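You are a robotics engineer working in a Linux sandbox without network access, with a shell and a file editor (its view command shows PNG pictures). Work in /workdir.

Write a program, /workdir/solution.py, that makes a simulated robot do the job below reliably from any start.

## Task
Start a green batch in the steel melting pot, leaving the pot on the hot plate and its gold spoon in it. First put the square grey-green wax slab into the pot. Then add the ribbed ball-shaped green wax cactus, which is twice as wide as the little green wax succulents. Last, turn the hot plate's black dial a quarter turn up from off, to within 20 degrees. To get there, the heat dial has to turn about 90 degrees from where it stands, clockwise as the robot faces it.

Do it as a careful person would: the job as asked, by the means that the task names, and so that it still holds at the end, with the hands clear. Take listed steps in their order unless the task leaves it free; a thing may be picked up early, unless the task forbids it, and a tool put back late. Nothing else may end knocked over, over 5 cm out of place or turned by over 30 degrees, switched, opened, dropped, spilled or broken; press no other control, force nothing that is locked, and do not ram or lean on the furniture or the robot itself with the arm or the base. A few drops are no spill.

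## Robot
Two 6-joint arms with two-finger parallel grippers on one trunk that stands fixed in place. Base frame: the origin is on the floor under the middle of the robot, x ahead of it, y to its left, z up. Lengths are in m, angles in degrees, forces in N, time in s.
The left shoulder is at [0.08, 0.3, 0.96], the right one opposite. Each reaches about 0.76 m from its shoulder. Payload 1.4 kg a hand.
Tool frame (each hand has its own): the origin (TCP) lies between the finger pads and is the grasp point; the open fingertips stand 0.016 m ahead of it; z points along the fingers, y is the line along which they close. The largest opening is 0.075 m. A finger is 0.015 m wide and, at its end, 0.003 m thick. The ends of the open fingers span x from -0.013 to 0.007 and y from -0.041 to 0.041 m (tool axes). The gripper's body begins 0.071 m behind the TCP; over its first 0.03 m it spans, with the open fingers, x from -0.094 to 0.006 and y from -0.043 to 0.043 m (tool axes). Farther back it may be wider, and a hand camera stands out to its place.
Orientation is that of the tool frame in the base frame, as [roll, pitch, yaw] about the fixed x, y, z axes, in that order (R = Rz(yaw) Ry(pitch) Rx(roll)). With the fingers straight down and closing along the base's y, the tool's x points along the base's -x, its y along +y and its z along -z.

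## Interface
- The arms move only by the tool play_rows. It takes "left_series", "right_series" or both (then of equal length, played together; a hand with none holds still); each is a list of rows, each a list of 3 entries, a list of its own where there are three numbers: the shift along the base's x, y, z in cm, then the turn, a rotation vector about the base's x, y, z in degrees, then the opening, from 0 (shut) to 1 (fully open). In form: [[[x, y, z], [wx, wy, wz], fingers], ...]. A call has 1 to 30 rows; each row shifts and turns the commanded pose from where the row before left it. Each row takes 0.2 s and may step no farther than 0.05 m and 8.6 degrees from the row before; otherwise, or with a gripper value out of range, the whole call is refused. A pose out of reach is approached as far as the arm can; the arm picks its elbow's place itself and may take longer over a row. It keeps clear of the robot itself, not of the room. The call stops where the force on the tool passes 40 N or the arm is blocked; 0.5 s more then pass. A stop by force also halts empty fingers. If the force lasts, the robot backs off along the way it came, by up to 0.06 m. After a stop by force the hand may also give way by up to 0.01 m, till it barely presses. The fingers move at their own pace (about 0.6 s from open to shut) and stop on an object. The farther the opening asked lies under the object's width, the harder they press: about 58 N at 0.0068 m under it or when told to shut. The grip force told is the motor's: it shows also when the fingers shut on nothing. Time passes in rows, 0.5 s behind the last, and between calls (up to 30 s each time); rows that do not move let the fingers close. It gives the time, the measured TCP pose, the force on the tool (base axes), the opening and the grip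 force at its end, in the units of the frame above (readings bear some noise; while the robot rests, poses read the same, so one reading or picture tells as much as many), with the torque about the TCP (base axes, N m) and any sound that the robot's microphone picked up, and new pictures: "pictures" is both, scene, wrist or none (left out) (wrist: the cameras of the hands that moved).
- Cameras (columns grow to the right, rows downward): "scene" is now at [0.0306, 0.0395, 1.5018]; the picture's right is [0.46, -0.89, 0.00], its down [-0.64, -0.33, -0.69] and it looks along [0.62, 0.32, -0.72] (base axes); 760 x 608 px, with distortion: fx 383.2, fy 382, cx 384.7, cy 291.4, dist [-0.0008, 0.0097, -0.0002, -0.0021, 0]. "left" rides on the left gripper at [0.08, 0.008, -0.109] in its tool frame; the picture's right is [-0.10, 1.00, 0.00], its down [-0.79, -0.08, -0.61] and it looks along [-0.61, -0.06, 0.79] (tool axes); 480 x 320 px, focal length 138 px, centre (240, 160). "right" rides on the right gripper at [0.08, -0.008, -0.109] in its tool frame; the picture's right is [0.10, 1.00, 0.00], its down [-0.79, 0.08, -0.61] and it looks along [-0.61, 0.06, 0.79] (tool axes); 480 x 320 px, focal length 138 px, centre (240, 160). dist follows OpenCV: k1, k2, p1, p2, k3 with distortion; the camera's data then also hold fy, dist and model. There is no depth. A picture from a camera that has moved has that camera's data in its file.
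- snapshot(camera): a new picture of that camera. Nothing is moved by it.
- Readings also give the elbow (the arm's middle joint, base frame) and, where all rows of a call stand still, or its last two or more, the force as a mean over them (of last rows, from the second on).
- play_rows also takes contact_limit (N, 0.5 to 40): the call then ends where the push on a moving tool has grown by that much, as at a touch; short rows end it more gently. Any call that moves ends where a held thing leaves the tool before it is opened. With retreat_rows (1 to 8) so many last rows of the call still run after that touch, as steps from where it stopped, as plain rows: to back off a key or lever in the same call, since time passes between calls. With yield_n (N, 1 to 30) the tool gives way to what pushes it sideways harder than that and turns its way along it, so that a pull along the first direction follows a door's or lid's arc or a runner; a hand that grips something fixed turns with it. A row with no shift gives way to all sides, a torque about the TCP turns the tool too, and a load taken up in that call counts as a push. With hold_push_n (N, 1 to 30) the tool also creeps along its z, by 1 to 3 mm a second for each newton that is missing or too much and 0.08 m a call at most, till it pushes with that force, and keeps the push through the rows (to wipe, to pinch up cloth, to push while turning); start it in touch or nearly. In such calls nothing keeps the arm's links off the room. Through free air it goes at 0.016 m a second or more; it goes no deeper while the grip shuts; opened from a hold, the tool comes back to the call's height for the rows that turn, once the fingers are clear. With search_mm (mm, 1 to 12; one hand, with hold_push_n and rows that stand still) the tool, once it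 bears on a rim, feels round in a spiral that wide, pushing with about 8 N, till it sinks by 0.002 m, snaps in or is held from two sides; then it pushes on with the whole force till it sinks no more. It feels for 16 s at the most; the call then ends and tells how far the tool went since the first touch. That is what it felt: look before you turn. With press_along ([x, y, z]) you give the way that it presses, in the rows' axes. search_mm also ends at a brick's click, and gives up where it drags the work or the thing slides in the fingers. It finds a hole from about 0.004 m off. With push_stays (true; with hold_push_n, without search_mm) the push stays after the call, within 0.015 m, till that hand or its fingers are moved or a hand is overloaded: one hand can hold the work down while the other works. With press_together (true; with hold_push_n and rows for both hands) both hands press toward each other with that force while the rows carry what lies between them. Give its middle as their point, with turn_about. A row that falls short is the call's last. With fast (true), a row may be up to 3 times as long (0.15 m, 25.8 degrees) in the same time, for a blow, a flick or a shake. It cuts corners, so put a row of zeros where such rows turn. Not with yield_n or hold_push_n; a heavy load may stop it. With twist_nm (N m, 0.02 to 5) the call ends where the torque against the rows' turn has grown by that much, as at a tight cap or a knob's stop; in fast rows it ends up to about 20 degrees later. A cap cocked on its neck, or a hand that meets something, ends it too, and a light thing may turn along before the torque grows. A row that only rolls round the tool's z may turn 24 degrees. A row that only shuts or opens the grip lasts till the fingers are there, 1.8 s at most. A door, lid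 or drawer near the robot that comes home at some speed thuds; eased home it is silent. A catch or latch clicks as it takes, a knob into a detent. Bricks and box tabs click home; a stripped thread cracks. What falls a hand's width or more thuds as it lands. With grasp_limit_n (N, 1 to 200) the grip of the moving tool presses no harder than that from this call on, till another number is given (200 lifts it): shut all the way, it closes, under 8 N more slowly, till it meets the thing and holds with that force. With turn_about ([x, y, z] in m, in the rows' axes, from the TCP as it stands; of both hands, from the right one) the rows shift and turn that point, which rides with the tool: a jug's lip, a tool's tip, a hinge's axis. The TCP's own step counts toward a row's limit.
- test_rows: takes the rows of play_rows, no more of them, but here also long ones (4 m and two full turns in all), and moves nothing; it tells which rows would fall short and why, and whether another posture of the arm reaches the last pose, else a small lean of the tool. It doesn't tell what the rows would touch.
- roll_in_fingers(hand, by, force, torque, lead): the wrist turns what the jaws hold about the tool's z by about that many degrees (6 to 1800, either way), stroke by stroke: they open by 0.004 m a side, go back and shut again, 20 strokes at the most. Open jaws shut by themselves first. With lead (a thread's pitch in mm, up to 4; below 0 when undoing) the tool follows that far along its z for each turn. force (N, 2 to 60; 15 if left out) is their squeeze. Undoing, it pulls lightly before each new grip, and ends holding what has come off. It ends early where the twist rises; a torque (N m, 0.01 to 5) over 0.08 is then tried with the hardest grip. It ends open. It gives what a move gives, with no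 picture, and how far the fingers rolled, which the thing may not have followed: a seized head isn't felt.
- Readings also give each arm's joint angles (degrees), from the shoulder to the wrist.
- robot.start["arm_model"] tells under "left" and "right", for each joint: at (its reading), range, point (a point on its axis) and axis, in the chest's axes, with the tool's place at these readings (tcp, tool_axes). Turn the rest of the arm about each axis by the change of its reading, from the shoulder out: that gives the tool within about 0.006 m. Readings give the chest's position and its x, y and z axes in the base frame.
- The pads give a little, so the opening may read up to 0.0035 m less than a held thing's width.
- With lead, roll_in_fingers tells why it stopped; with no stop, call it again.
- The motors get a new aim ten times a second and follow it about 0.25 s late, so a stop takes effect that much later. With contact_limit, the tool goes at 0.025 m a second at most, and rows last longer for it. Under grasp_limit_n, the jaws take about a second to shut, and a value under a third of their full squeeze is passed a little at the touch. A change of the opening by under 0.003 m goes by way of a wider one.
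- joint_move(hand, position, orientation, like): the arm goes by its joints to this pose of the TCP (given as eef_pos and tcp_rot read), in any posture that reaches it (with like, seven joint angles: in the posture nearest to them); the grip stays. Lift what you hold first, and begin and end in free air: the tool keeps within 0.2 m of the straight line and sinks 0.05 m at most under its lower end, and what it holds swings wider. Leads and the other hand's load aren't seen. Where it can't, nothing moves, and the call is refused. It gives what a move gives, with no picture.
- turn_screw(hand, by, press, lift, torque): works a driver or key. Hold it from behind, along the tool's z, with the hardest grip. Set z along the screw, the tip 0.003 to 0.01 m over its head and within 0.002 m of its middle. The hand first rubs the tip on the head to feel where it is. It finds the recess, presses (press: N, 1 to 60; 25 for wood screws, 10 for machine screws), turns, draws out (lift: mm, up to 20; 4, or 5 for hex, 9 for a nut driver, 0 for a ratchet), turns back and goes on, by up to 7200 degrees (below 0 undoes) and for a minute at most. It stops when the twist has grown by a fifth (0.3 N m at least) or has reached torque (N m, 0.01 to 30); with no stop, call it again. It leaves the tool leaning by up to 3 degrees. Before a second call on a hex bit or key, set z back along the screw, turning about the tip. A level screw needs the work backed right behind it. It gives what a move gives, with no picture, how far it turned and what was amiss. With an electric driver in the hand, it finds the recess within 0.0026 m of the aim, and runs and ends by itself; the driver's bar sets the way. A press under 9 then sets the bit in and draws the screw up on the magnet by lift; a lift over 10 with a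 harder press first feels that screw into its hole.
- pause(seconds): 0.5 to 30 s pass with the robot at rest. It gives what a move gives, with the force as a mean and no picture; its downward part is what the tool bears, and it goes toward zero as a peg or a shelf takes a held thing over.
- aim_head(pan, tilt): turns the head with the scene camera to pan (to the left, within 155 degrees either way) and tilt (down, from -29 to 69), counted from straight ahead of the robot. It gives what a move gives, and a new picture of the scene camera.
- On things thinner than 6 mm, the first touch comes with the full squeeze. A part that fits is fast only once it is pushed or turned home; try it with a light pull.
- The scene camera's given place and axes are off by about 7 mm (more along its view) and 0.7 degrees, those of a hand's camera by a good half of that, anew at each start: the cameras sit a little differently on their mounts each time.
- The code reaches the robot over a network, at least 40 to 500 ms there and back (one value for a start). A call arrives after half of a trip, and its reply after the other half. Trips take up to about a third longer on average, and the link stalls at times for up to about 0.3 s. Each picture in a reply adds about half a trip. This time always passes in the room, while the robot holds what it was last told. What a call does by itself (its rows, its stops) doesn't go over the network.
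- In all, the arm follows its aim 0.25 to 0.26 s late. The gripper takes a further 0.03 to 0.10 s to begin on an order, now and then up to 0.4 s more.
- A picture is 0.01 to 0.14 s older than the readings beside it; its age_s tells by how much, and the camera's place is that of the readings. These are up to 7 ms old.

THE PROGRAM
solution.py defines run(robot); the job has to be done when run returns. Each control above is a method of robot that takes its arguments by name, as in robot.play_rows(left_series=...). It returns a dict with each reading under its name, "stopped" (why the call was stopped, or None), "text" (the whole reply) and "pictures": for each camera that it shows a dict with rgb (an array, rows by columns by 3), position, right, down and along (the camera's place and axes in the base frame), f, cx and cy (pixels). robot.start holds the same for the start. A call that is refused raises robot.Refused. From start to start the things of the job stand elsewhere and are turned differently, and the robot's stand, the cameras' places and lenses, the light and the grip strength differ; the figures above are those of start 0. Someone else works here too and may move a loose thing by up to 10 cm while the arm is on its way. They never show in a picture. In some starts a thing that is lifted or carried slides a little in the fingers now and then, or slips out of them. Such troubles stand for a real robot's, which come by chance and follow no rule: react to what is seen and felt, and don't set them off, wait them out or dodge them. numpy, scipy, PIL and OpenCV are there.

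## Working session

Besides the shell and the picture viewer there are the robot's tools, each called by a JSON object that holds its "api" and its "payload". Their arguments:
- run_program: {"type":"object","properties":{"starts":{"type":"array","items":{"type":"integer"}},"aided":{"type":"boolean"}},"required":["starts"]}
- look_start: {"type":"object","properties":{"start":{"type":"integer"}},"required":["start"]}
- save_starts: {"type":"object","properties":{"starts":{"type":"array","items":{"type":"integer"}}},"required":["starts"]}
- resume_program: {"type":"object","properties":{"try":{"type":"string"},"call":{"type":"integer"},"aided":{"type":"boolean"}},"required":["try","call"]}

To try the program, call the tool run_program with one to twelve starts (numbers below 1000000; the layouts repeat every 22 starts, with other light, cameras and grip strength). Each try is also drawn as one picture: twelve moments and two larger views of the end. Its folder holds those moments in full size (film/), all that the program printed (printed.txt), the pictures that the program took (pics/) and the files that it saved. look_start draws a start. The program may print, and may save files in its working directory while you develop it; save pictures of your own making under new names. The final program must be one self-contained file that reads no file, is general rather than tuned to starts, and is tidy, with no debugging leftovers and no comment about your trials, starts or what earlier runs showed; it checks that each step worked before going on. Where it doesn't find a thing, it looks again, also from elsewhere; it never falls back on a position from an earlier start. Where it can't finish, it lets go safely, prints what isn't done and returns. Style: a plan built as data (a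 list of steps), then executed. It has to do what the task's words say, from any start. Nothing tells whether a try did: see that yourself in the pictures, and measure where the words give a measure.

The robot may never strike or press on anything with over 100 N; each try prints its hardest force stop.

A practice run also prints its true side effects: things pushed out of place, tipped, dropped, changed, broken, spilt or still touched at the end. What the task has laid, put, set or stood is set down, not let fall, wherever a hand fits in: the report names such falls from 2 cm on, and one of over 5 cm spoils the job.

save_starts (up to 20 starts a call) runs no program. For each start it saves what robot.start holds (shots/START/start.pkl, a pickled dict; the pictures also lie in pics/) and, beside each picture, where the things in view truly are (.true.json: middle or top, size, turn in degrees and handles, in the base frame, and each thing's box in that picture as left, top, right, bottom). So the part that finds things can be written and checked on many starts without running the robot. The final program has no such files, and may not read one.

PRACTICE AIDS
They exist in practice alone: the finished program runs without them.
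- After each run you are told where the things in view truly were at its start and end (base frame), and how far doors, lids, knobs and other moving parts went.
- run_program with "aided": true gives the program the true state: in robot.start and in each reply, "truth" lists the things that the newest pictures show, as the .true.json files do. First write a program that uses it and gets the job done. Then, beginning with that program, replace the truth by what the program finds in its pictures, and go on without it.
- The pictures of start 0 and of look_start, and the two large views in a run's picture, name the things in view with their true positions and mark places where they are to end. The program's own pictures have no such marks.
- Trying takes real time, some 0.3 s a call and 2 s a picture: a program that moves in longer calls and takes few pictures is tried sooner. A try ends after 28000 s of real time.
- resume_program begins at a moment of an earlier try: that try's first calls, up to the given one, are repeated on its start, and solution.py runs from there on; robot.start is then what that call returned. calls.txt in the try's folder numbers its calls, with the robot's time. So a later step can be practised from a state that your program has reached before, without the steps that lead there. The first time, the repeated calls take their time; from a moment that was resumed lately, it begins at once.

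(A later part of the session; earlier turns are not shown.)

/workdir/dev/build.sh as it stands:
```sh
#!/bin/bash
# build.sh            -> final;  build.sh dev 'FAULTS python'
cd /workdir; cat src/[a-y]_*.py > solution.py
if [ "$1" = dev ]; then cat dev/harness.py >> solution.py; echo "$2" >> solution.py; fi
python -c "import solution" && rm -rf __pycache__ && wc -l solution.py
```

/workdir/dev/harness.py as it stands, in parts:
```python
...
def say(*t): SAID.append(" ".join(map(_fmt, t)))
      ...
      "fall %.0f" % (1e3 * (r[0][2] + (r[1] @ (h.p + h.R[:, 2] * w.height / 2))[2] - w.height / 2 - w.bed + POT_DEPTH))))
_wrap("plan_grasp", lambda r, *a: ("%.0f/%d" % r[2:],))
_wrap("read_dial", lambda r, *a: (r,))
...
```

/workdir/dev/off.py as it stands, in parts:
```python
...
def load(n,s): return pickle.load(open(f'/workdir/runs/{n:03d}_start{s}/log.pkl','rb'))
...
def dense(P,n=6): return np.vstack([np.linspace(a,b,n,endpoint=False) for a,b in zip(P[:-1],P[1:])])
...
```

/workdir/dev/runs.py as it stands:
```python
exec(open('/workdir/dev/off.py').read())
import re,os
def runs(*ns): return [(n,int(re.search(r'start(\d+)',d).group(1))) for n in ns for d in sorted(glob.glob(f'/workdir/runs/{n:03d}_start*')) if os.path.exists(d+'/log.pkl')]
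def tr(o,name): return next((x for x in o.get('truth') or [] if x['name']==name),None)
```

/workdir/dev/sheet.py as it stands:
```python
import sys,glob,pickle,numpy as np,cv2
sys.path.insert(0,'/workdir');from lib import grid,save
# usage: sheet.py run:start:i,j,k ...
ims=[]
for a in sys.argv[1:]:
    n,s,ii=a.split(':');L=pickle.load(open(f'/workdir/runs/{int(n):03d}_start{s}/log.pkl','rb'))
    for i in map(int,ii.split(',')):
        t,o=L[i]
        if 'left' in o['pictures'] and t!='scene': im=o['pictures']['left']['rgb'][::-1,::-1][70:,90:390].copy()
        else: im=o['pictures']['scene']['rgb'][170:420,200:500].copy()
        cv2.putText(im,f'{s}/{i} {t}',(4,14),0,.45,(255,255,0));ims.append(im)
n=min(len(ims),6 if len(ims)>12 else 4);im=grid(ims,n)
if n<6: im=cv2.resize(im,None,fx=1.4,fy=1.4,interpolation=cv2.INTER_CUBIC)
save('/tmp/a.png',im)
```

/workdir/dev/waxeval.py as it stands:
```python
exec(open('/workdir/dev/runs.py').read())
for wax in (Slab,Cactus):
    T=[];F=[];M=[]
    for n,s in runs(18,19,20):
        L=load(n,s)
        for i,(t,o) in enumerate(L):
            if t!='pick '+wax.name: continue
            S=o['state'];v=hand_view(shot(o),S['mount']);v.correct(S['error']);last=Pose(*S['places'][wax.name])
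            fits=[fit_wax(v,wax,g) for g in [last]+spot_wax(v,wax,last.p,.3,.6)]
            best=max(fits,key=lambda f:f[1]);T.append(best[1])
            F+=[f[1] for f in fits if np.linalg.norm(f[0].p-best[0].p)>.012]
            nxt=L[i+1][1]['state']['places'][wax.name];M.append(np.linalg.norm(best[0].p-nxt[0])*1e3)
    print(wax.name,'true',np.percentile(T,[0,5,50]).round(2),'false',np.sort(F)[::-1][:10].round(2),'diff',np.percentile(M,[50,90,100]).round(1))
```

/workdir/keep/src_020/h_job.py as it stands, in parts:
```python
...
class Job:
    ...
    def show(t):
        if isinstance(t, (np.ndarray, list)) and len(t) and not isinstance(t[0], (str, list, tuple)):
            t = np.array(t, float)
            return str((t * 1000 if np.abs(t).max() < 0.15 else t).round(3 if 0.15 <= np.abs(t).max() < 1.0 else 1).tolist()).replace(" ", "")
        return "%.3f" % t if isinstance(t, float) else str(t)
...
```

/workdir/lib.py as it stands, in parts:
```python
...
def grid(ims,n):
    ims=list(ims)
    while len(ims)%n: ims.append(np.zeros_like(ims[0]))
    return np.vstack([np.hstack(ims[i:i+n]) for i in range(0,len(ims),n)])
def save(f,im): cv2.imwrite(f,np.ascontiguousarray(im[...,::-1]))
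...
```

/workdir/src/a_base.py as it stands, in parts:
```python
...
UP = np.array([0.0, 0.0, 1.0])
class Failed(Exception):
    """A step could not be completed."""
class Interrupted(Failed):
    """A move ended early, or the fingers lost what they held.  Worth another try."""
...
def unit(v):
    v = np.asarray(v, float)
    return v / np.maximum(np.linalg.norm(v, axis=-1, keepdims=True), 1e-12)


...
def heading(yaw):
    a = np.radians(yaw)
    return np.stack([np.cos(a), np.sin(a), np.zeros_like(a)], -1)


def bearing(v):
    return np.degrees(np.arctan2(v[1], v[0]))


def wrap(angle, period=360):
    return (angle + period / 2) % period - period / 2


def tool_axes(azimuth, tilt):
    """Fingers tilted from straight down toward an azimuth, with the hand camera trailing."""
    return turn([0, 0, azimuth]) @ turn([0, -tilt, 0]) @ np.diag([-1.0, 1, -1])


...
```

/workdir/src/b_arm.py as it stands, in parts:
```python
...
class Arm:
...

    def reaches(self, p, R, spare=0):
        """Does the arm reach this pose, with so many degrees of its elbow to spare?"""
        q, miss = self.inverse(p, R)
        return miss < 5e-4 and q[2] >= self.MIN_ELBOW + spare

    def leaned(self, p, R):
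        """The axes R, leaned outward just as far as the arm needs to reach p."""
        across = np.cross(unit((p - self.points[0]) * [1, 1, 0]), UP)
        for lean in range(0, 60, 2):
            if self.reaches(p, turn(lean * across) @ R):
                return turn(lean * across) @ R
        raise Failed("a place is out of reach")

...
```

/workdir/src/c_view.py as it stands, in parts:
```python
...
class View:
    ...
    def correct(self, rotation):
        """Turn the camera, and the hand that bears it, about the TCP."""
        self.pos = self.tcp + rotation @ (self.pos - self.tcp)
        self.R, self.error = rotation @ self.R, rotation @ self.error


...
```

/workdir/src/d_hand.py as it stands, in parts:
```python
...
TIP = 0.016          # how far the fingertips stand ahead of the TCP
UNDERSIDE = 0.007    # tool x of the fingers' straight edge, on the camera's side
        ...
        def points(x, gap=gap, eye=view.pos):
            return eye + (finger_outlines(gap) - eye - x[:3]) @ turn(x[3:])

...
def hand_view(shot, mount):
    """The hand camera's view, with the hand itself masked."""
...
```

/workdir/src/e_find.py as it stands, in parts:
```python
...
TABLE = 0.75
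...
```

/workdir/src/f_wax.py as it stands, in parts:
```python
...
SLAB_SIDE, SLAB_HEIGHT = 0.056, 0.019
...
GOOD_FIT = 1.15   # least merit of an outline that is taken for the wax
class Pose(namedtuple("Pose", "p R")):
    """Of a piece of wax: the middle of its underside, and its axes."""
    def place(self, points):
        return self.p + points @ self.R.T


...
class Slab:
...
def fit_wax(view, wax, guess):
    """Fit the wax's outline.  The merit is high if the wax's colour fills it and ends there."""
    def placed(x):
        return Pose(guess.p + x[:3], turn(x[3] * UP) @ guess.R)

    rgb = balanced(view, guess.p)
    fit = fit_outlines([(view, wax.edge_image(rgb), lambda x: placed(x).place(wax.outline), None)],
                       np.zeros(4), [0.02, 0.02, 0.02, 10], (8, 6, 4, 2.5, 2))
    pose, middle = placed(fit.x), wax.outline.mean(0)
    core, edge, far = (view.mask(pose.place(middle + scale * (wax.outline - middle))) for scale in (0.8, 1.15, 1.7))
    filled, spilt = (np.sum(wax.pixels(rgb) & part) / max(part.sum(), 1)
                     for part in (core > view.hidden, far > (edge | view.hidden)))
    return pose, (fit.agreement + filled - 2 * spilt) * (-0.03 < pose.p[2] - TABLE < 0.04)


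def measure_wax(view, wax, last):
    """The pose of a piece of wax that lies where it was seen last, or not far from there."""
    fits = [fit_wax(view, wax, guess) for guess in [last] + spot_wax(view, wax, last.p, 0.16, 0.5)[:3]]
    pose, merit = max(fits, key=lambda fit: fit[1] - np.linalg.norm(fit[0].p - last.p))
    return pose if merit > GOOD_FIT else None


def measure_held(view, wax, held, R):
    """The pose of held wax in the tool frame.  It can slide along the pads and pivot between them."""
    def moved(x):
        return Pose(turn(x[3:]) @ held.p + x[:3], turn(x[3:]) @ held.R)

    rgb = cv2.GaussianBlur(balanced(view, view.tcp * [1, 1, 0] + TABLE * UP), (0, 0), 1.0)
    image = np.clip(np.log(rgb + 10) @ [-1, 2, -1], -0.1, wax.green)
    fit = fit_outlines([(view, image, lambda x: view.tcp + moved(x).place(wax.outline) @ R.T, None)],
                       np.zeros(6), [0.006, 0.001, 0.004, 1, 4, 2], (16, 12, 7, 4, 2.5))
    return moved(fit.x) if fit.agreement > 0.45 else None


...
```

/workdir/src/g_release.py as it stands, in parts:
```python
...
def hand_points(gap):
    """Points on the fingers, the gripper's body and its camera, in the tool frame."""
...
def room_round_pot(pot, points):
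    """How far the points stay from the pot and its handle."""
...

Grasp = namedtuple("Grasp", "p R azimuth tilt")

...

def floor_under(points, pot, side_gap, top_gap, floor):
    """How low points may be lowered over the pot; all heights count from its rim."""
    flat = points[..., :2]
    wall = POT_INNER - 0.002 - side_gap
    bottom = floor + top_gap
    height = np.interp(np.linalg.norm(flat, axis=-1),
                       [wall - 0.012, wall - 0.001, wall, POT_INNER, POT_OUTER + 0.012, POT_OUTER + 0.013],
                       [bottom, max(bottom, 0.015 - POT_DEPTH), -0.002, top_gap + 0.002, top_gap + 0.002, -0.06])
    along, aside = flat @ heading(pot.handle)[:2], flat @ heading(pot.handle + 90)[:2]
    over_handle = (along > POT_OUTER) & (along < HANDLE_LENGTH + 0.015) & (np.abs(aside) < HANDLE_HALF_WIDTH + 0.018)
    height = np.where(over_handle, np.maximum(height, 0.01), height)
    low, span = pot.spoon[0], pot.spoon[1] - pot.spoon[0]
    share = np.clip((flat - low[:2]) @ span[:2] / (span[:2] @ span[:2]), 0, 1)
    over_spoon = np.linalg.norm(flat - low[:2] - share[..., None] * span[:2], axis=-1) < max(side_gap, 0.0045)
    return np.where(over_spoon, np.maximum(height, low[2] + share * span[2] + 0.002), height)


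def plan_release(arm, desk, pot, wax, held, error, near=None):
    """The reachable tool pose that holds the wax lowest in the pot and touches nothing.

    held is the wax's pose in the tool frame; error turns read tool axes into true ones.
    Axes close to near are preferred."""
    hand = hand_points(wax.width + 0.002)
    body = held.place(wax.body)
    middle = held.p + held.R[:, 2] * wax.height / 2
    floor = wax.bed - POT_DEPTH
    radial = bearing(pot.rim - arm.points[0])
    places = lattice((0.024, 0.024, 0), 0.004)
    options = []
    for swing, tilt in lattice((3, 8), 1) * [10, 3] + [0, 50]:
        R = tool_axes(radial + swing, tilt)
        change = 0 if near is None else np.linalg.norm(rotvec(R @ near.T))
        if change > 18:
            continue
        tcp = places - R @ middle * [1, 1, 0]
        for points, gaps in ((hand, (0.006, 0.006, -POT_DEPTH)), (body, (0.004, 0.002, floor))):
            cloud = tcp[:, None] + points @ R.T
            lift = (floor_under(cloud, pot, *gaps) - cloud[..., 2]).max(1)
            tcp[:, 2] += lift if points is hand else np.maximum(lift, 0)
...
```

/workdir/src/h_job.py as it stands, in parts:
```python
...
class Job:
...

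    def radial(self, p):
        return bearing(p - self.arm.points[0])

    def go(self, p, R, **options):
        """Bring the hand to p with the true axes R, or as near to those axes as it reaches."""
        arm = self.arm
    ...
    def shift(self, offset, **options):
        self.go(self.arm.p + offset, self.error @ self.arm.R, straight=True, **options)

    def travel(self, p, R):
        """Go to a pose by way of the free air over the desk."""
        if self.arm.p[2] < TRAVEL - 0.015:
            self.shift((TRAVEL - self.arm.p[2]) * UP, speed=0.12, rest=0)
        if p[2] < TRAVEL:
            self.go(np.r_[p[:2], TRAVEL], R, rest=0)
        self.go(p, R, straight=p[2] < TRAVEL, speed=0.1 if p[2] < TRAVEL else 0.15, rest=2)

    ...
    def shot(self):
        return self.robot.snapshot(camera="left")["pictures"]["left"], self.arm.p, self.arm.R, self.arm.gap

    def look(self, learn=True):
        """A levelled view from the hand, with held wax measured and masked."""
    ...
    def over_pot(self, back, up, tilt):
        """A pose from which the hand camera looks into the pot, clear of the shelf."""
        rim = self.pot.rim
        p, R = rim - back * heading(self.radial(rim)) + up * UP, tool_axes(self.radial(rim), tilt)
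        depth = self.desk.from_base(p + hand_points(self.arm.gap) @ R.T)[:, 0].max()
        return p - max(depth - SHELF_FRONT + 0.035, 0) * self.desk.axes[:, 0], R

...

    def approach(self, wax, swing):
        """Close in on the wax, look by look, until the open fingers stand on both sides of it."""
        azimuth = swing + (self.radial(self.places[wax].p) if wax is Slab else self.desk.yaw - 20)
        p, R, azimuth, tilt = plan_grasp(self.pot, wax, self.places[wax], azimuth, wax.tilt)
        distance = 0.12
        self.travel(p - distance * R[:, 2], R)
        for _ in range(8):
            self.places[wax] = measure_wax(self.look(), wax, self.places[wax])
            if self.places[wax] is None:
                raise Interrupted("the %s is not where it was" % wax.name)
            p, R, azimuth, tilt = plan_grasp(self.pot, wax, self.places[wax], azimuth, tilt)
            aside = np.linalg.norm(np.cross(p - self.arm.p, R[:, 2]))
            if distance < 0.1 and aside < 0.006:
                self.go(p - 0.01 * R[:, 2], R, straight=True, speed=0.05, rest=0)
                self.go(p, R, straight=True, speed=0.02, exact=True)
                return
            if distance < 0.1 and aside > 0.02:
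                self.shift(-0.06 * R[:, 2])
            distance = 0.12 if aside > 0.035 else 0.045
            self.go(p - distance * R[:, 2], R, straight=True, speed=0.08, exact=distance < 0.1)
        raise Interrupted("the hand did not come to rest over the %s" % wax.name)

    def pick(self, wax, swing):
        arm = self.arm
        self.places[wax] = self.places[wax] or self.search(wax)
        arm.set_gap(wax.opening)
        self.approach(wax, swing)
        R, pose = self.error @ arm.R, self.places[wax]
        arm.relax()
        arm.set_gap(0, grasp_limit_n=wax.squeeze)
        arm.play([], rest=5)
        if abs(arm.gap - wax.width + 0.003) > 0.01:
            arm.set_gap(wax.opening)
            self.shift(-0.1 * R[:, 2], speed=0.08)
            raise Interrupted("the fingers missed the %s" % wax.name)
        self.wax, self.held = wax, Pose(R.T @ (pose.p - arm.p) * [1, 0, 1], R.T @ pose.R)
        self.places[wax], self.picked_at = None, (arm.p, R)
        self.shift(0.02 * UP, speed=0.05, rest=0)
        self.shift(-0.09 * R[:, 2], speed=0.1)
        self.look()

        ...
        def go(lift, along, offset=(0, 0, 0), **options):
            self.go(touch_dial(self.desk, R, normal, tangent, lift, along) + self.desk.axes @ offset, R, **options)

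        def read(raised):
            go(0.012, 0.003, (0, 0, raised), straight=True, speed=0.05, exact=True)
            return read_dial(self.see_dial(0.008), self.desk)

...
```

{"api": "run_program", "payload": {"starts": [9,11,13], "aided": true}}

```text
start 9: the program ran to its end; ended at 386 s after 185 calls; force stops 0; side effects: none; picture: runs/025_start9/film.png
truly, at the start (base frame, m): grey-green wax slab middle [0.474, 0.049, 0.759], turned -45.0 degrees; steel melting pot middle [0.691, 0.177, 0.849], turned -43.0 degrees; green wax cactus middle [0.476, 0.412, 0.764], turned -37.0 degrees; heat dial middle [0.68, 0.067, 0.778], turned to 0.0 degrees (shut 0.0, open 252.0); pink heart mould middle [0.407, 0.349, 0.756], turned -42.0 degrees; lime wax heart middle [0.537, 0.349, 0.81], turned -156.0 degrees; ochre wax heart middle [0.508, 0.364, 0.754], turned 155.0 degrees; lime wax heart middle [0.549, 0.365, 0.808], turned 72.0 degrees; rose-shaped wax succulent middle [0.544, 0.307, 0.759], turned -45.0 degrees; tulip glass of lime hearts middle [0.548, 0.352, 0.777], turned 6.0 degrees; sage wax heart middle [0.581, 0.324, 0.803], turned 144.0 degrees; pointed wax succulent middle [0.566, 0.285, 0.758], turned -45.0 degrees; seven-cup succulent mould middle [0.264, 0.458, 0.836], turned -35.0 degrees; black plastic spacer middle [0.449, 0.467, 0.753], turned -129.0 degrees; tool case lid middle [0.317, 0.493, 0.815], turned to -0.0 degrees (shut 0.0, open 100.0); tulip glass of sage hearts middle [0.592, 0.326, 0.777], turned -11.0 degrees
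truly, at the end (base frame, m): grey-green wax slab middle [0.748, 0.137, 0.84], turned 141.0 degrees; steel melting pot middle [0.735, 0.17, 0.849], turned -64.0 degrees; green wax cactus middle [0.66, 0.21, 0.771], turned -159.0 degrees; heat dial middle [0.681, 0.069, 0.778], turned to 0.0 degrees (shut 0.0, open 252.0); white tissue middle [0.621, -0.238, 0.794], its own corners [[0.585, -0.262, 0.772], [0.617, -0.28, 0.779], [0.664, -0.216, 0.784], [0.634, -0.207, 0.763]], 47% lying open; vanilla oil bottle middle [0.354, 0.721, 1.018], turned -135.0 degrees; steel weighing dish middle [0.442, 0.668, 1.01], turned -45.0 degrees; gloves box middle [0.591, -0.492, 0.752], turned -34.0 degrees; seven-cup succulent mould middle [0.264, 0.458, 0.836], turned -35.0 degrees; power strip middle [0.69, -0.301, 0.767], turned -62.0 degrees; blue silicone tub middle [0.342, 0.547, 0.838], turned -45.0 degrees; cotton wicks box middle [0.684, -0.31, 0.737], turned -37.0 degrees; hot plate plug middle [0.711, -0.276, 0.794], turned -62.0 degrees; tool case lid middle [0.317, 0.493, 0.815], turned to -0.0 degrees (shut 0.0, open 100.0); dye chips box middle [0.631, -0.53, 0.791], turned -56.0 degrees; kitchen scale tare button middle [0.155, 0.537, 0.769], slid to -0.0 (shut 0.0, open 0.002)
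truly, parts that move: heat dial turns from 0 (shut) to 252 (open) degrees: 0 at the start, 0 to 0 on the way, 0 at the end; tool case lid turns from 0 (shut) to 100 (open) degrees: -0 at the start, -0 to -0 on the way, -0 at the end; red power switch turns from -11 (shut) to 11 (open) degrees: 11 at the start, 11 to 11 on the way, 11 at the end; kitchen scale tare button slides from 0 (shut) to 2 (open) mm: -0 at the start, -0 to -0 on the way, -0 at the end
Trying again, because the wax slab slipped out.
Trying again, because the fingers missed the wax slab.
Trying again, because the wax cactus slipped out.
Trying again, because the fingers missed the wax cactus.
Trying again, because the wax cactus is not where it was.
Trying again, because the wax cactus is not where it was.
Trying again, because the wax cactus is not where it was.
Trying again, because the wax cactus is not where it was.
Trying again, because the wax cactus is not where it was.
Trying again, because the wax cactus is not where it was.
Stopped, because the wax cactus did not get into the pot. Not done: put the cactus into the pot; turn the dial a quarter turn up; take the hand away.

start 11: the program ran to its end; ended at 327 s after 153 calls; force stops 0; side effects: wax slab was dropped, not set down; grey-green wax slab was let fall 14 cm into its place; picture: runs/025_start11/film.png
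truly, at the start (base frame, m): grey-green wax slab middle [0.403, 0.12, 0.759], turned -45.0 degrees; steel melting pot middle [0.62, 0.248, 0.849], turned -43.0 degrees; green wax cactus middle [0.405, 0.483, 0.764], turned -37.0 degrees; heat dial middle [0.61, 0.138, 0.778], turned to 0.0 degrees (shut 0.0, open 252.0); lime wax heart middle [0.466, 0.419, 0.81], turned -156.0 degrees; lime wax heart middle [0.479, 0.415, 0.803], turned 122.0 degrees; flat daisy mould middle [0.484, 0.256, 0.755], turned -32.0 degrees; rose-shaped wax succulent middle [0.473, 0.378, 0.759], turned -45.0 degrees; pointed wax succulent middle [0.495, 0.356, 0.758], turned -45.0 degrees; lime wax heart middle [0.478, 0.435, 0.808], turned 72.0 degrees; tulip glass of lime hearts middle [0.478, 0.423, 0.777], turned 6.0 degrees; pink heart mould middle [0.336, 0.419, 0.756], turned -42.0 degrees; plump-leaved wax succulent middle [0.526, 0.346, 0.757], turned -45.0 degrees; ochre wax heart middle [0.437, 0.435, 0.754], turned 155.0 degrees; tulip glass of sage hearts middle [0.521, 0.397, 0.777], turned -11.0 degrees; bead-leaved wax succulent middle [0.55, 0.33, 0.757], turned -45.0 degrees
truly, at the end (base frame, m): grey-green wax slab middle [0.536, 0.19, 0.78], turned -54.0 degrees; steel melting pot middle [0.62, 0.248, 0.849], turned -43.0 degrees; green wax cactus middle [0.405, 0.483, 0.764], turned -37.0 degrees; heat dial middle [0.61, 0.138, 0.778], turned to 0.0 degrees (shut 0.0, open 252.0); gloves box middle [0.52, -0.422, 0.752], turned -34.0 degrees; white tissue middle [0.551, -0.167, 0.794], its own corners [[0.514, -0.192, 0.772], [0.547, -0.209, 0.779], [0.594, -0.146, 0.784], [0.564, -0.136, 0.763]], 47% lying open; dye chips box middle [0.561, -0.459,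 0.791], turned -56.0 degrees; power strip middle [0.619, -0.23, 0.767], turned -62.0 degrees; cotton wicks box middle [0.614, -0.239, 0.737], turned -37.0 degrees; hot plate plug middle [0.64, -0.205, 0.794], turned -62.0 degrees; steel weighing dish middle [0.371, 0.739, 1.01], turned -45.0 degrees; seven-cup succulent mould middle [0.194, 0.529, 0.836], turned -35.0 degrees; red power switch middle [0.674, -0.201, 0.785], turned to 11.0 degrees (shut -11.0, open 11.0); blue silicone tub middle [0.271, 0.617, 0.838], turned -45.0 degrees; tool case lid middle [0.246, 0.564, 0.815], turned to -0.0 degrees (shut 0.0, open 100.0); mica box middle [0.733, -0.276, 0.8], turned -24.0 degrees
truly, parts that move: heat dial turns from 0 (shut) to 252 (open) degrees: 0 at the start, 0 to 0 on the way, 0 at the end; red power switch turns from -11 (shut) to 11 (open) degrees: 11 at the start, 11 to 11 on the way, 11 at the end; tool case lid turns from 0 (shut) to 100 (open) degrees: -0 at the start, -0 to -0 on the way, -0 at the end
Trying again, because the wax slab slipped out.
Trying again, because the wax slab is not where it was.
Trying again, because the wax slab is not where it was.
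Trying again, because the wax slab is not where it was.
Trying again, because the wax slab is not where it was.
Trying again, because the wax slab is not where it was.
Trying again, because the wax slab is not where it was.
Trying again, because the wax slab is not where it was.
Stopped, because the wax slab did not get into the pot. Not done: put the slab into the pot; put the cactus into the pot; turn the dial a quarter turn up; take the hand away.

start 13: the program ran to its end; ended at 97 s after 55 calls; force stops 0; side effects: wax slab was dropped, not set down; grey-green wax slab was let fall 13 cm into its place; picture: runs/025_start13/film.png
truly, at the start (base frame, m): grey-green wax slab middle [0.474, 0.12, 0.759], turned -45.0 degrees; steel melting pot middle [0.691, 0.248, 0.849], turned -43.0 degrees; green wax cactus middle [0.476, 0.483, 0.764], turned -37.0 degrees; heat dial middle [0.68, 0.138, 0.778], turned to 0.0 degrees (shut 0.0, open 252.0); pink heart mould middle [0.407, 0.419, 0.756], turned -42.0 degrees; flat daisy mould middle [0.554, 0.256, 0.755], turned -32.0 degrees; rose-shaped wax succulent middle [0.544, 0.378, 0.759], turned -45.0 degrees; ochre wax heart middle [0.508, 0.435, 0.754], turned 155.0 degrees; pointed wax succulent middle [0.566, 0.356, 0.758], turned -45.0 degrees; plump-leaved wax succulent middle [0.597, 0.346, 0.757], turned -45.0 degrees; tulip glass of sage hearts middle [0.592, 0.397, 0.777], turned -11.0 degrees; orange daisy glass candle middle [0.534, 0.472, 0.771], turned -45.0 degrees; small flower mould middle [0.578, 0.178, 0.756], turned -20.0 degrees; bead-leaved wax succulent middle [0.621, 0.33, 0.757], turned -45.0 degrees; gloves box middle [0.591, -0.422, 0.752], turned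 -34.0 degrees; seven-cup succulent mould middle [0.264, 0.529, 0.836], turned -35.0 degrees
truly, at the end (base frame, m): grey-green wax slab middle [0.641, 0.152, 0.798], turned -24.0 degrees; steel melting pot middle [0.691, 0.248, 0.849], turned -42.0 degrees; green wax cactus middle [0.476, 0.483, 0.764], turned -37.0 degrees; heat dial middle [0.68, 0.138, 0.778], turned to 0.0 degrees (shut 0.0, open 252.0); gloves box middle [0.591, -0.422, 0.752], turned -34.0 degrees; white tissue middle [0.621, -0.167, 0.794], its own corners [[0.585, -0.192, 0.772], [0.617, -0.209, 0.779], [0.664, -0.146, 0.784], [0.634, -0.136, 0.763]], 47% lying open; seven-cup succulent mould middle [0.264, 0.529, 0.836], turned -35.0 degrees; dye chips box middle [0.631, -0.459, 0.791], turned -56.0 degrees; tool case lid middle [0.317, 0.564, 0.815], turned to -0.0 degrees (shut 0.0, open 100.0); steel weighing dish middle [0.442, 0.739, 1.01], turned -45.0 degrees; blue silicone tub middle [0.342, 0.617, 0.838], turned -45.0 degrees; power strip middle [0.69, -0.23, 0.767], turned -62.0 degrees; cotton wicks box middle [0.684, -0.239, 0.737], turned -37.0 degrees; hot plate plug middle [0.711, -0.205, 0.794], turned -62.0 degrees; white tool case middle [0.317, 0.564, 0.778], turned -45.0 degrees; red power switch middle [0.745, -0.201, 0.785], turned to 11.0 degrees (shut -11.0, open 11.0)
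truly, parts that move: heat dial turns from 0 (shut) to 252 (open) degrees: 0 at the start, 0 to 0 on the way, 0 at the end; tool case lid turns from 0 (shut) to 100 (open) degrees: -0 at the start, -0 to -0 on the way, -0 at the end; red power switch turns from -11 (shut) to 11 (open) degrees: 11 at the start, 11 to 11 on the way, 11 at the end
Trying again, because the wax slab slipped out.
Trying again, because the fingers missed the wax slab.
Stopped, because a pose is out of reach. Not done: put the slab into the pot; put the cactus into the pot; turn the dial a quarter turn up; take the hand away.
```

```bash
cd /workdir && cat > dev/story.sh <<'E'
for d in "$@"; do grep -E "^(start|INJ|INT|measure_wax|measure_pot|fit_wax|plan_|green|-- head|-- shot)" $d/say.txt | grep -vE "turn_dial|calibrate|inspect_pot" | cut -c1-100 | awk '/^fit_wax/{if ($4!=l) printf " [%s %s]",$4,$5;l=$4;next} /^measure_(wax|pot)|^green|^plan/{printf " > %s %s %s",$2,$4,$6;next} {printf "\n%s",$0}' | sed 's/-- shot //; s/put_in_pot\///; s/ gap / g/' ; echo; done
E
bash dev/story.sh runs/025_start9 | sed -n '5,24p'; bash dev/story.sh runs/025_start11 | sed -n '7,16p';  bash dev/story.sh runs/025_start13 | sed -n '7,20p'
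```

```text
7 pick/approach t=35 [487,41,814] g0.075 [[477,50,749] 2.000] > [0,-1,0]   > -45/0  
8 pick t=47 [476,44,875] g0.054
INJECT drop [594,83,952]
INTERRUPTED the wax slab slipped out [700,158,985]
9 look_into_pot t=61 [700,158,985] g0.000 > [1,-2,0]   > -0.092  
-- head 10 5 52 > 6/0  
11 pick/approach t=79 [522,108,892] g0.075 [[522,112,722] 1.779] > [14,3,-28]   > 11/0  
12 pick/approach t=82 [536,113,790] g0.075 [[519,113,736] 1.630] > [-3,1,14]   > 10/0   > 10/0  
13 pick/approach t=107 [530,114,876] g0.075 [[504,125,724] 1.765] [[502,126,728] 1.700] > [-16,13,-12]   > 30/0  
14 pick/approach t=112 [515,131,788] g0.075 [[500,127,735] 1.802] > [-4,2,12]   > 30/0  
15 pick t=128 [508,136,855] g0.054
16 look_into_pot t=134 [698,154,980] g0.054 > [0,1,0]   > [-15,2,0] 53 29
17 put_in_pot t=138 [715,152,962] g0.054 > [-1,-3,1]   > [-16,2,0] 53 30
18 look_into_pot t=152 [698,153,980] g0.063 > [0,4,0]   > 0.092   > 24/28  
19 pick/approach t=161 [424,381,873] g0.069 [[481,415,745] 1.830] > [-2,8,-5]   > 24/28  
20 pick/approach t=164 [455,402,803] g0.069 [[481,414,744] 1.646] [[480,414,744] 1.644] > [0,-1,-1]   > 24/28  
21 pick t=178 [434,389,862] g0.051
INJECT drop [594,298,974]
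INTERRUPTED the wax cactus slipped out [697,155,985]
22 look_into_pot t=195 [697,155,985] g0.000 > [0,-5,-1]   > 0.091  
INJECT drop [540,157,948]
INTERRUPTED the wax slab slipped out [624,225,982]
9 look_into_pot t=64 [624,225,982] g0.000 > [0,0,-1]   > -0.105  
-- head 10 5 52
-- head 11 20 45
-- head 12 -10 45
-- head 13 10 62
14 pick/search t=80 [348,433,948] g0.000 [[536,414,764] 0.679]
15 pick/search t=84 [453,328,950] g0.000 [[538,203,765] 1.227] > 34/36  
16 pick/approach t=93 [482,164,882] g0.075 [[527,190,774] 1.089] > None  
INJECT drop [629,172,958]
INTERRUPTED the wax slab slipped out [693,225,990]
9 look_into_pot t=54 [693,225,990] g0.000 > [0,1,-2]   > -0.089  
-- head 10 5 52 > -108/0  
11 pick/approach t=70 [638,150,891] g0.075 [[629,160,785] 1.887] [[629,160,784] 1.849] > [-12,-3,35]   > -107/0  
12 pick/approach t=72 [626,149,848] g0.075 [[628,157,788] 1.774] [[628,157,787] 1.821] > [-1,-3,2]   > -108/0   > 72/36  
```

```bash
cd /workdir && bash dev/story.sh runs/025_start9 | sed -n '25,36p'; python dev/sheet.py 25:9:11,12,14,23,24,25,26,27 25:11:10,15,16 25:13:10,11,12;  python - <<'E'
exec(open('/workdir/dev/runs.py').read())
for s,ii,n in ((9,(11,14),'grey-green wax slab'),(9,(23,24,25,26,27),'green wax cactus'),(9,(23,24,25,26,27,28),'steel melting pot'),(11,(16,),'grey-green wax slab'),(13,(11,),'grey-green wax slab')):
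    L=load(25,s)
    for i in ii:
        t=tr(L[i][1],n);print(s,i,n[-6:],t and (t['centre'],t['tilt'],t['yaw']))
E
```

```text
-- head 23 5 52 > -36/36  
24 pick/approach t=212 [599,253,864] g0.069 [[653,203,762] 1.210] [[654,203,762] 1.197] > [-11,-8,12]   > -36/36  
25 pick/approach t=215 [624,225,818] g0.069 [[646,206,764] 1.218] [[652,202,763] 1.148] > [-7,3,2]   > -36/36   > -16/36  
26 pick/approach t=237 [570,226,878] g0.069 [[636,220,777] 1.126] [[642,218,772] 1.063] > None  
27 look_into_pot t=242 [698,154,982] g0.069 > [27,-19,1]   > 0.091  
-- head 28 5 52 > -36/36  
29 pick/approach t=259 [606,258,863] g0.069 [[658,212,764] 1.112] [[660,211,764] 1.082] > None  
30 look_into_pot t=265 [727,134,986] g0.069 > [0,-1,0]   > 0.093  
-- head 31 5 52 > 44/28  
32 pick/approach t=282 [627,172,877] g0.069 [[676,233,737] 1.097] [[673,229,741] 1.059] > None  
33 look_into_pot t=289 [727,132,989] g0.069 > [1,3,0]   > 0.094  
-- head 34 5 52 > 54/28  
9 11 x slab ([0.508, 0.111, 0.764], 171, -167.0)
9 14 x slab ([0.494, 0.123, 0.764], 171, -148.0)
9 23 cactus ([0.653, 0.205, 0.772], 121, -139.0)
9 24 cactus ([0.653, 0.205, 0.772], 121, -139.0)
9 25 cactus ([0.653, 0.205, 0.772], 121, -139.0)
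9 26 cactus ([0.66, 0.211, 0.771], 120, -159.0)
9 27 cactus ([0.66, 0.211, 0.771], 120, -159.0)
9 23 ng pot ([0.691, 0.177, 0.849], 0, -42.0)
9 24 ng pot ([0.691, 0.177, 0.849], 0, -42.0)
9 25 ng pot ([0.697, 0.171, 0.848], 3, -43.0)
9 26 ng pot ([0.719, 0.157, 0.849], 0, -43.0)
9 27 ng pot ([0.719, 0.157, 0.849], 0, -43.0)
9 28 ng pot ([0.719, 0.157, 0.849], 0, -43.0)
11 16 x slab ([0.536, 0.19, 0.78], 59, -54.0)
13 11 x slab ([0.628, 0.162, 0.798], 0, -17.0)
```

View /tmp/a.png

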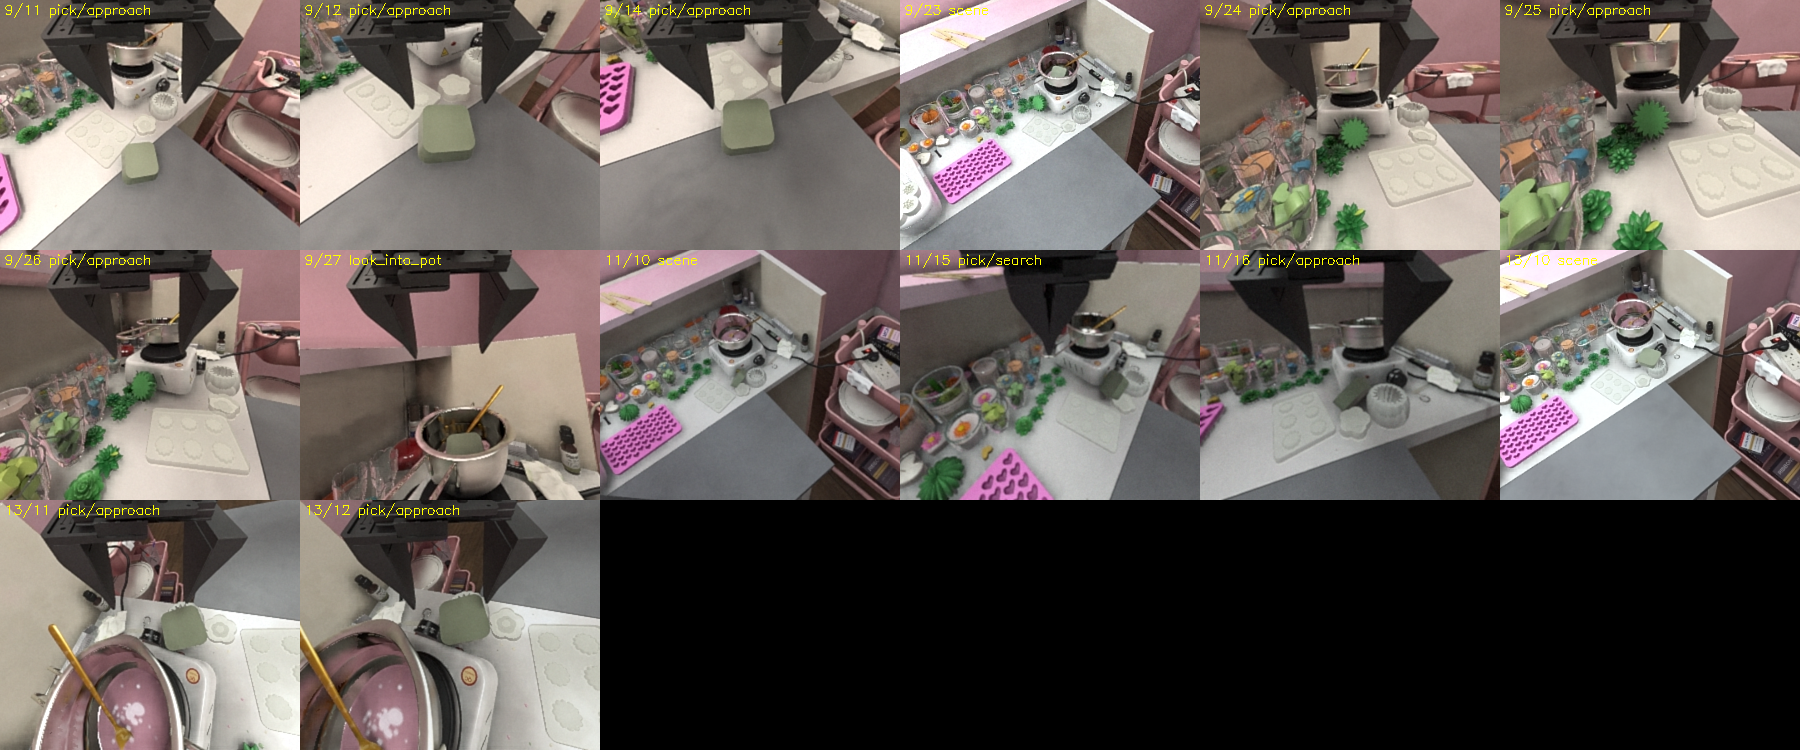

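```bash
cd /workdir && python - <<'E'
def edit(f,*pairs):
    s=open(f).read()
    for a,b in pairs:
        assert s.count(a)==1,a;s=s.replace(a,b)
    open(f,'w').write(s)
f='src/g_release.py';s=open(f).read()
a=s.index('Grasp = namedtuple');b=s.index('def floor_under(')
s=s[:a]+'''Grasp = namedtuple("Grasp", "p R azimuth tilt room")


def plan_grasp(arm, pot, wax, pose, azimuth, tilt):
    """The hand's pose with the fingertips just over the table, on both sides of the wax.

    It leaves this azimuth and tilt only to keep off the pot on its way in."""
    hand = hand_points(wax.opening)
    options = []
    for swing, lean in product((0, 30, -30, 60, -60), (tilt, 20, 28, 36)):
        facing = wax.facing(pose, azimuth + swing)
        R = tool_axes(facing, lean)
        p = pose.p + wax.overreach * heading(facing) + wax.clearance * UP - R @ [UNDERSIDE, 0, TIP]
        room = room_round_pot(pot, np.vstack([p - back * R[:, 2] + hand @ R.T for back in np.linspace(0, 0.12, 13)]))
        twisted = abs(wrap(facing - arm.radial(p))) > 70
        merit = min(room, 0.015) - 1e-4 * (abs(facing - azimuth) + abs(lean - tilt)) - twisted
        options.append((merit, Grasp(p, R, facing, lean, room)))
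    return max(options, key=lambda option: option[0])[1]


'''+s[b:]
s=s.replace('    radial = bearing(pot.rim - arm.points[0])\n','').replace('tool_axes(radial + swing, tilt)','tool_axes(arm.radial(pot.rim) + swing, tilt)')
open(f,'w').write(s)
edit('src/b_arm.py',('''    def reaches(self''','''    def radial(self, p):
        """The azimuth of a place, as seen from the shoulder."""
        return bearing(p - self.points[0])

    def reaches(self'''),('''across = np.cross(unit((p - self.points[0]) * [1, 1, 0]), UP)''','''across = heading(self.radial(p) - 90)'''))
f='src/h_job.py'
edit(f,('''    def radial(self, p):
        return bearing(p - self.arm.points[0])

''',''))
s=open(f).read().replace('self.radial(','self.arm.radial(')
a=s.index('    def approach');b=s.index('    def pick')
s=s[:a]+'''    def approach(self, wax, swing):
        """Close in on the wax, look by look, until the open fingers stand on both sides of it."""
        arm = self.arm
        azimuth = swing + (arm.radial(self.places[wax].p) if wax is Slab else self.desk.yaw - 20)
        p, R, azimuth, tilt, _ = plan_grasp(arm, self.pot, wax, self.places[wax], azimuth, wax.tilt)
        distance = 0.12
        self.travel(p - distance * R[:, 2], R)
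        for _ in range(8):
            self.places[wax] = measure_wax(self.look(), wax, self.places[wax])
            if self.places[wax] is None:
                raise Interrupted("the %s is not where it was" % wax.name)
            p, R, azimuth, tilt, room = plan_grasp(arm, self.pot, wax, self.places[wax], azimuth, tilt)
            if room < 0.003:
                raise Failed("the %s cannot be reached without pushing the pot" % wax.name)
            aside = np.linalg.norm(np.cross(p - arm.p, R[:, 2]))
            if distance < 0.1 and aside < 0.006:
                self.go(p - 0.01 * R[:, 2], R, straight=True, speed=0.05, rest=0)
                self.go(p, R, straight=True, speed=0.02, exact=True)
                return
            if distance < 0.1 and aside > 0.02:
                self.shift(-0.06 * R[:, 2])
            distance = 0.12 if aside > 0.035 else 0.045
            self.go(p - distance * R[:, 2], R, straight=True, speed=0.08, exact=distance < 0.1)
        raise Interrupted("the hand did not come to rest over the %s" % wax.name)

'''+s[b:]
s=s.replace('''        rim = self.pot.rim
        p, R = rim - back * heading(self.arm.radial(rim)) + up * UP, tool_axes(self.arm.radial(rim), tilt)
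''','''        azimuth = self.arm.radial(self.pot.rim)
        p, R = self.pot.rim - back * heading(azimuth) + up * UP, tool_axes(azimuth, tilt)
''')
open(f,'w').write(s)
edit('src/f_wax.py',('''    return pose if merit > GOOD_FIT else None
''','''    if merit < GOOD_FIT:
        return None
    sight, sunk = view.pos - pose.p, max(TABLE - 0.01 - pose.p[2], 0)   # its narrow side up, it looks too far off
    return Pose(pose.p + sight * sunk / sight[2], pose.R)
'''))
edit('dev/harness.py',('"%.0f/%d" % r[2:]','"%.0f/%d/%.0f" % (r[2], r[3], 1e3 * r[4])'))
E
python - <<'E'
exec(open('/workdir/dev/runs.py').read())
L=load(25,9)
ims=[]
for i in (11,12,13,14):
    o=L[i][1];S=L[i+1][1]['state'];v=hand_view(shot(o),S['mount']);v.correct(S['error']);last=Pose(*o['state']['places']['wax slab'])
    p=measure_wax(v,Slab,last);print(p.p,tr(o,'grey-green wax slab')['centre'],tr(o,'grey-green wax slab')['foot_top_z'])
    ims.append(show(v,[dense(p.place(Slab.outline),3)],half=45,k=4))
save('/tmp/a.png',grid(ims,4))
E
```

```text
[0.515  0.1117 0.74  ] [0.508, 0.111, 0.764] [0.749, 0.779]
[0.5172 0.1124 0.74  ] [0.508, 0.111, 0.764] [0.749, 0.779]
[0.4987 0.1243 0.74  ] [0.494, 0.123, 0.764] [0.749, 0.779]
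[0.4983 0.1265 0.74  ] [0.494, 0.123, 0.764] [0.749, 0.779]
```

View /tmp/a.png

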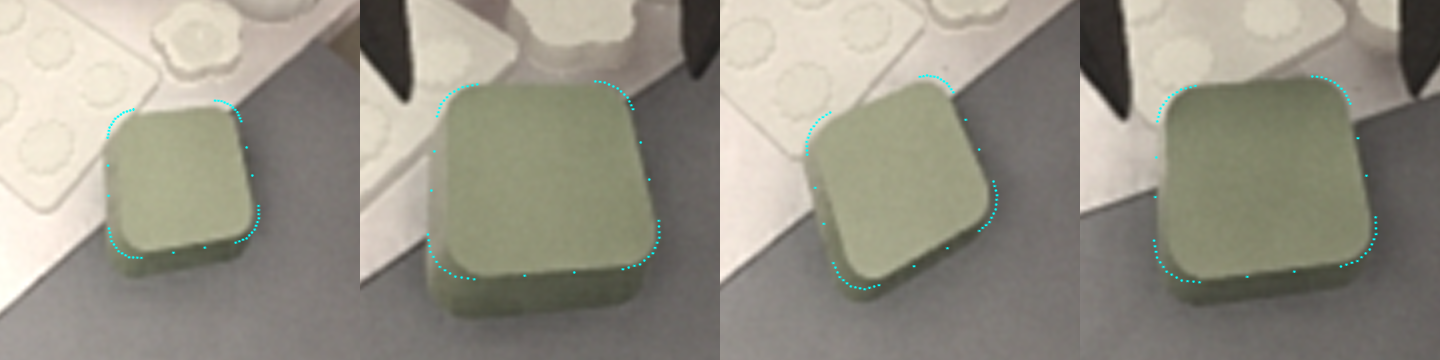

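```bash
cd /workdir && python - <<'E'
f='src/f_wax.py';s=open(f).read()
a=s.index('    if merit < GOOD_FIT:');b=s.index('def measure_held')
s=s[:a]+'''    if wax is Slab and pose.p[2] < TABLE - 0.012:   # with its narrower face up, it looks too far away
        sight = view.pos - pose.p - SLAB_HEIGHT * UP
        pose = Pose(pose.p + sight * (TABLE - pose.p[2]) / sight[2], pose.R)
    return pose if merit > GOOD_FIT else None


'''+s[b:]
s=s.replace('(-0.03 < pose.p[2] - TABLE < 0.04)','(abs(pose.p[2] - TABLE) < 0.045)')
open(f,'w').write(s)
exec(open('/workdir/dev/runs.py').read())
L=load(25,9)
for i in (11,12,13,14):
    o=L[i][1];S=L[i+1][1]['state'];v=hand_view(shot(o),S['mount']);v.correct(S['error']);last=Pose(*o['state']['places']['wax slab'])
    p=measure_wax(v,Slab,last);print(p.p,tr(o,'grey-green wax slab')['centre'])
E
python dev/waxeval.py; dev/build.sh dev 'FAULTS={9:[("drop","slab",4,.5),("drop","cactus",4,.55)],13:[("drop","slab",4,.7),("drop","cactus",4,.42)],20:[("drop","slab",4,.15),("drop","cactus",4,.15)]}'
```

```text
[0.5102 0.1116 0.75  ] [0.508, 0.111, 0.764]
[0.5109 0.1122 0.75  ] [0.508, 0.111, 0.764]
[0.495  0.1237 0.75  ] [0.494, 0.123, 0.764]
[0.4938 0.1242 0.75  ] [0.494, 0.123, 0.764]
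wax slab true [1.93 1.99 2.  ] false [1.01 0.74 0.66 0.35] diff [ 0.9  6.  13.2]
wax cactus true [1.55 1.6  1.73] false [1.2  1.18 1.17 1.16 1.15 1.14 1.14 1.14 1.14 1.13] diff [ 1.   5.7 10.1]
1431 solution.py
```

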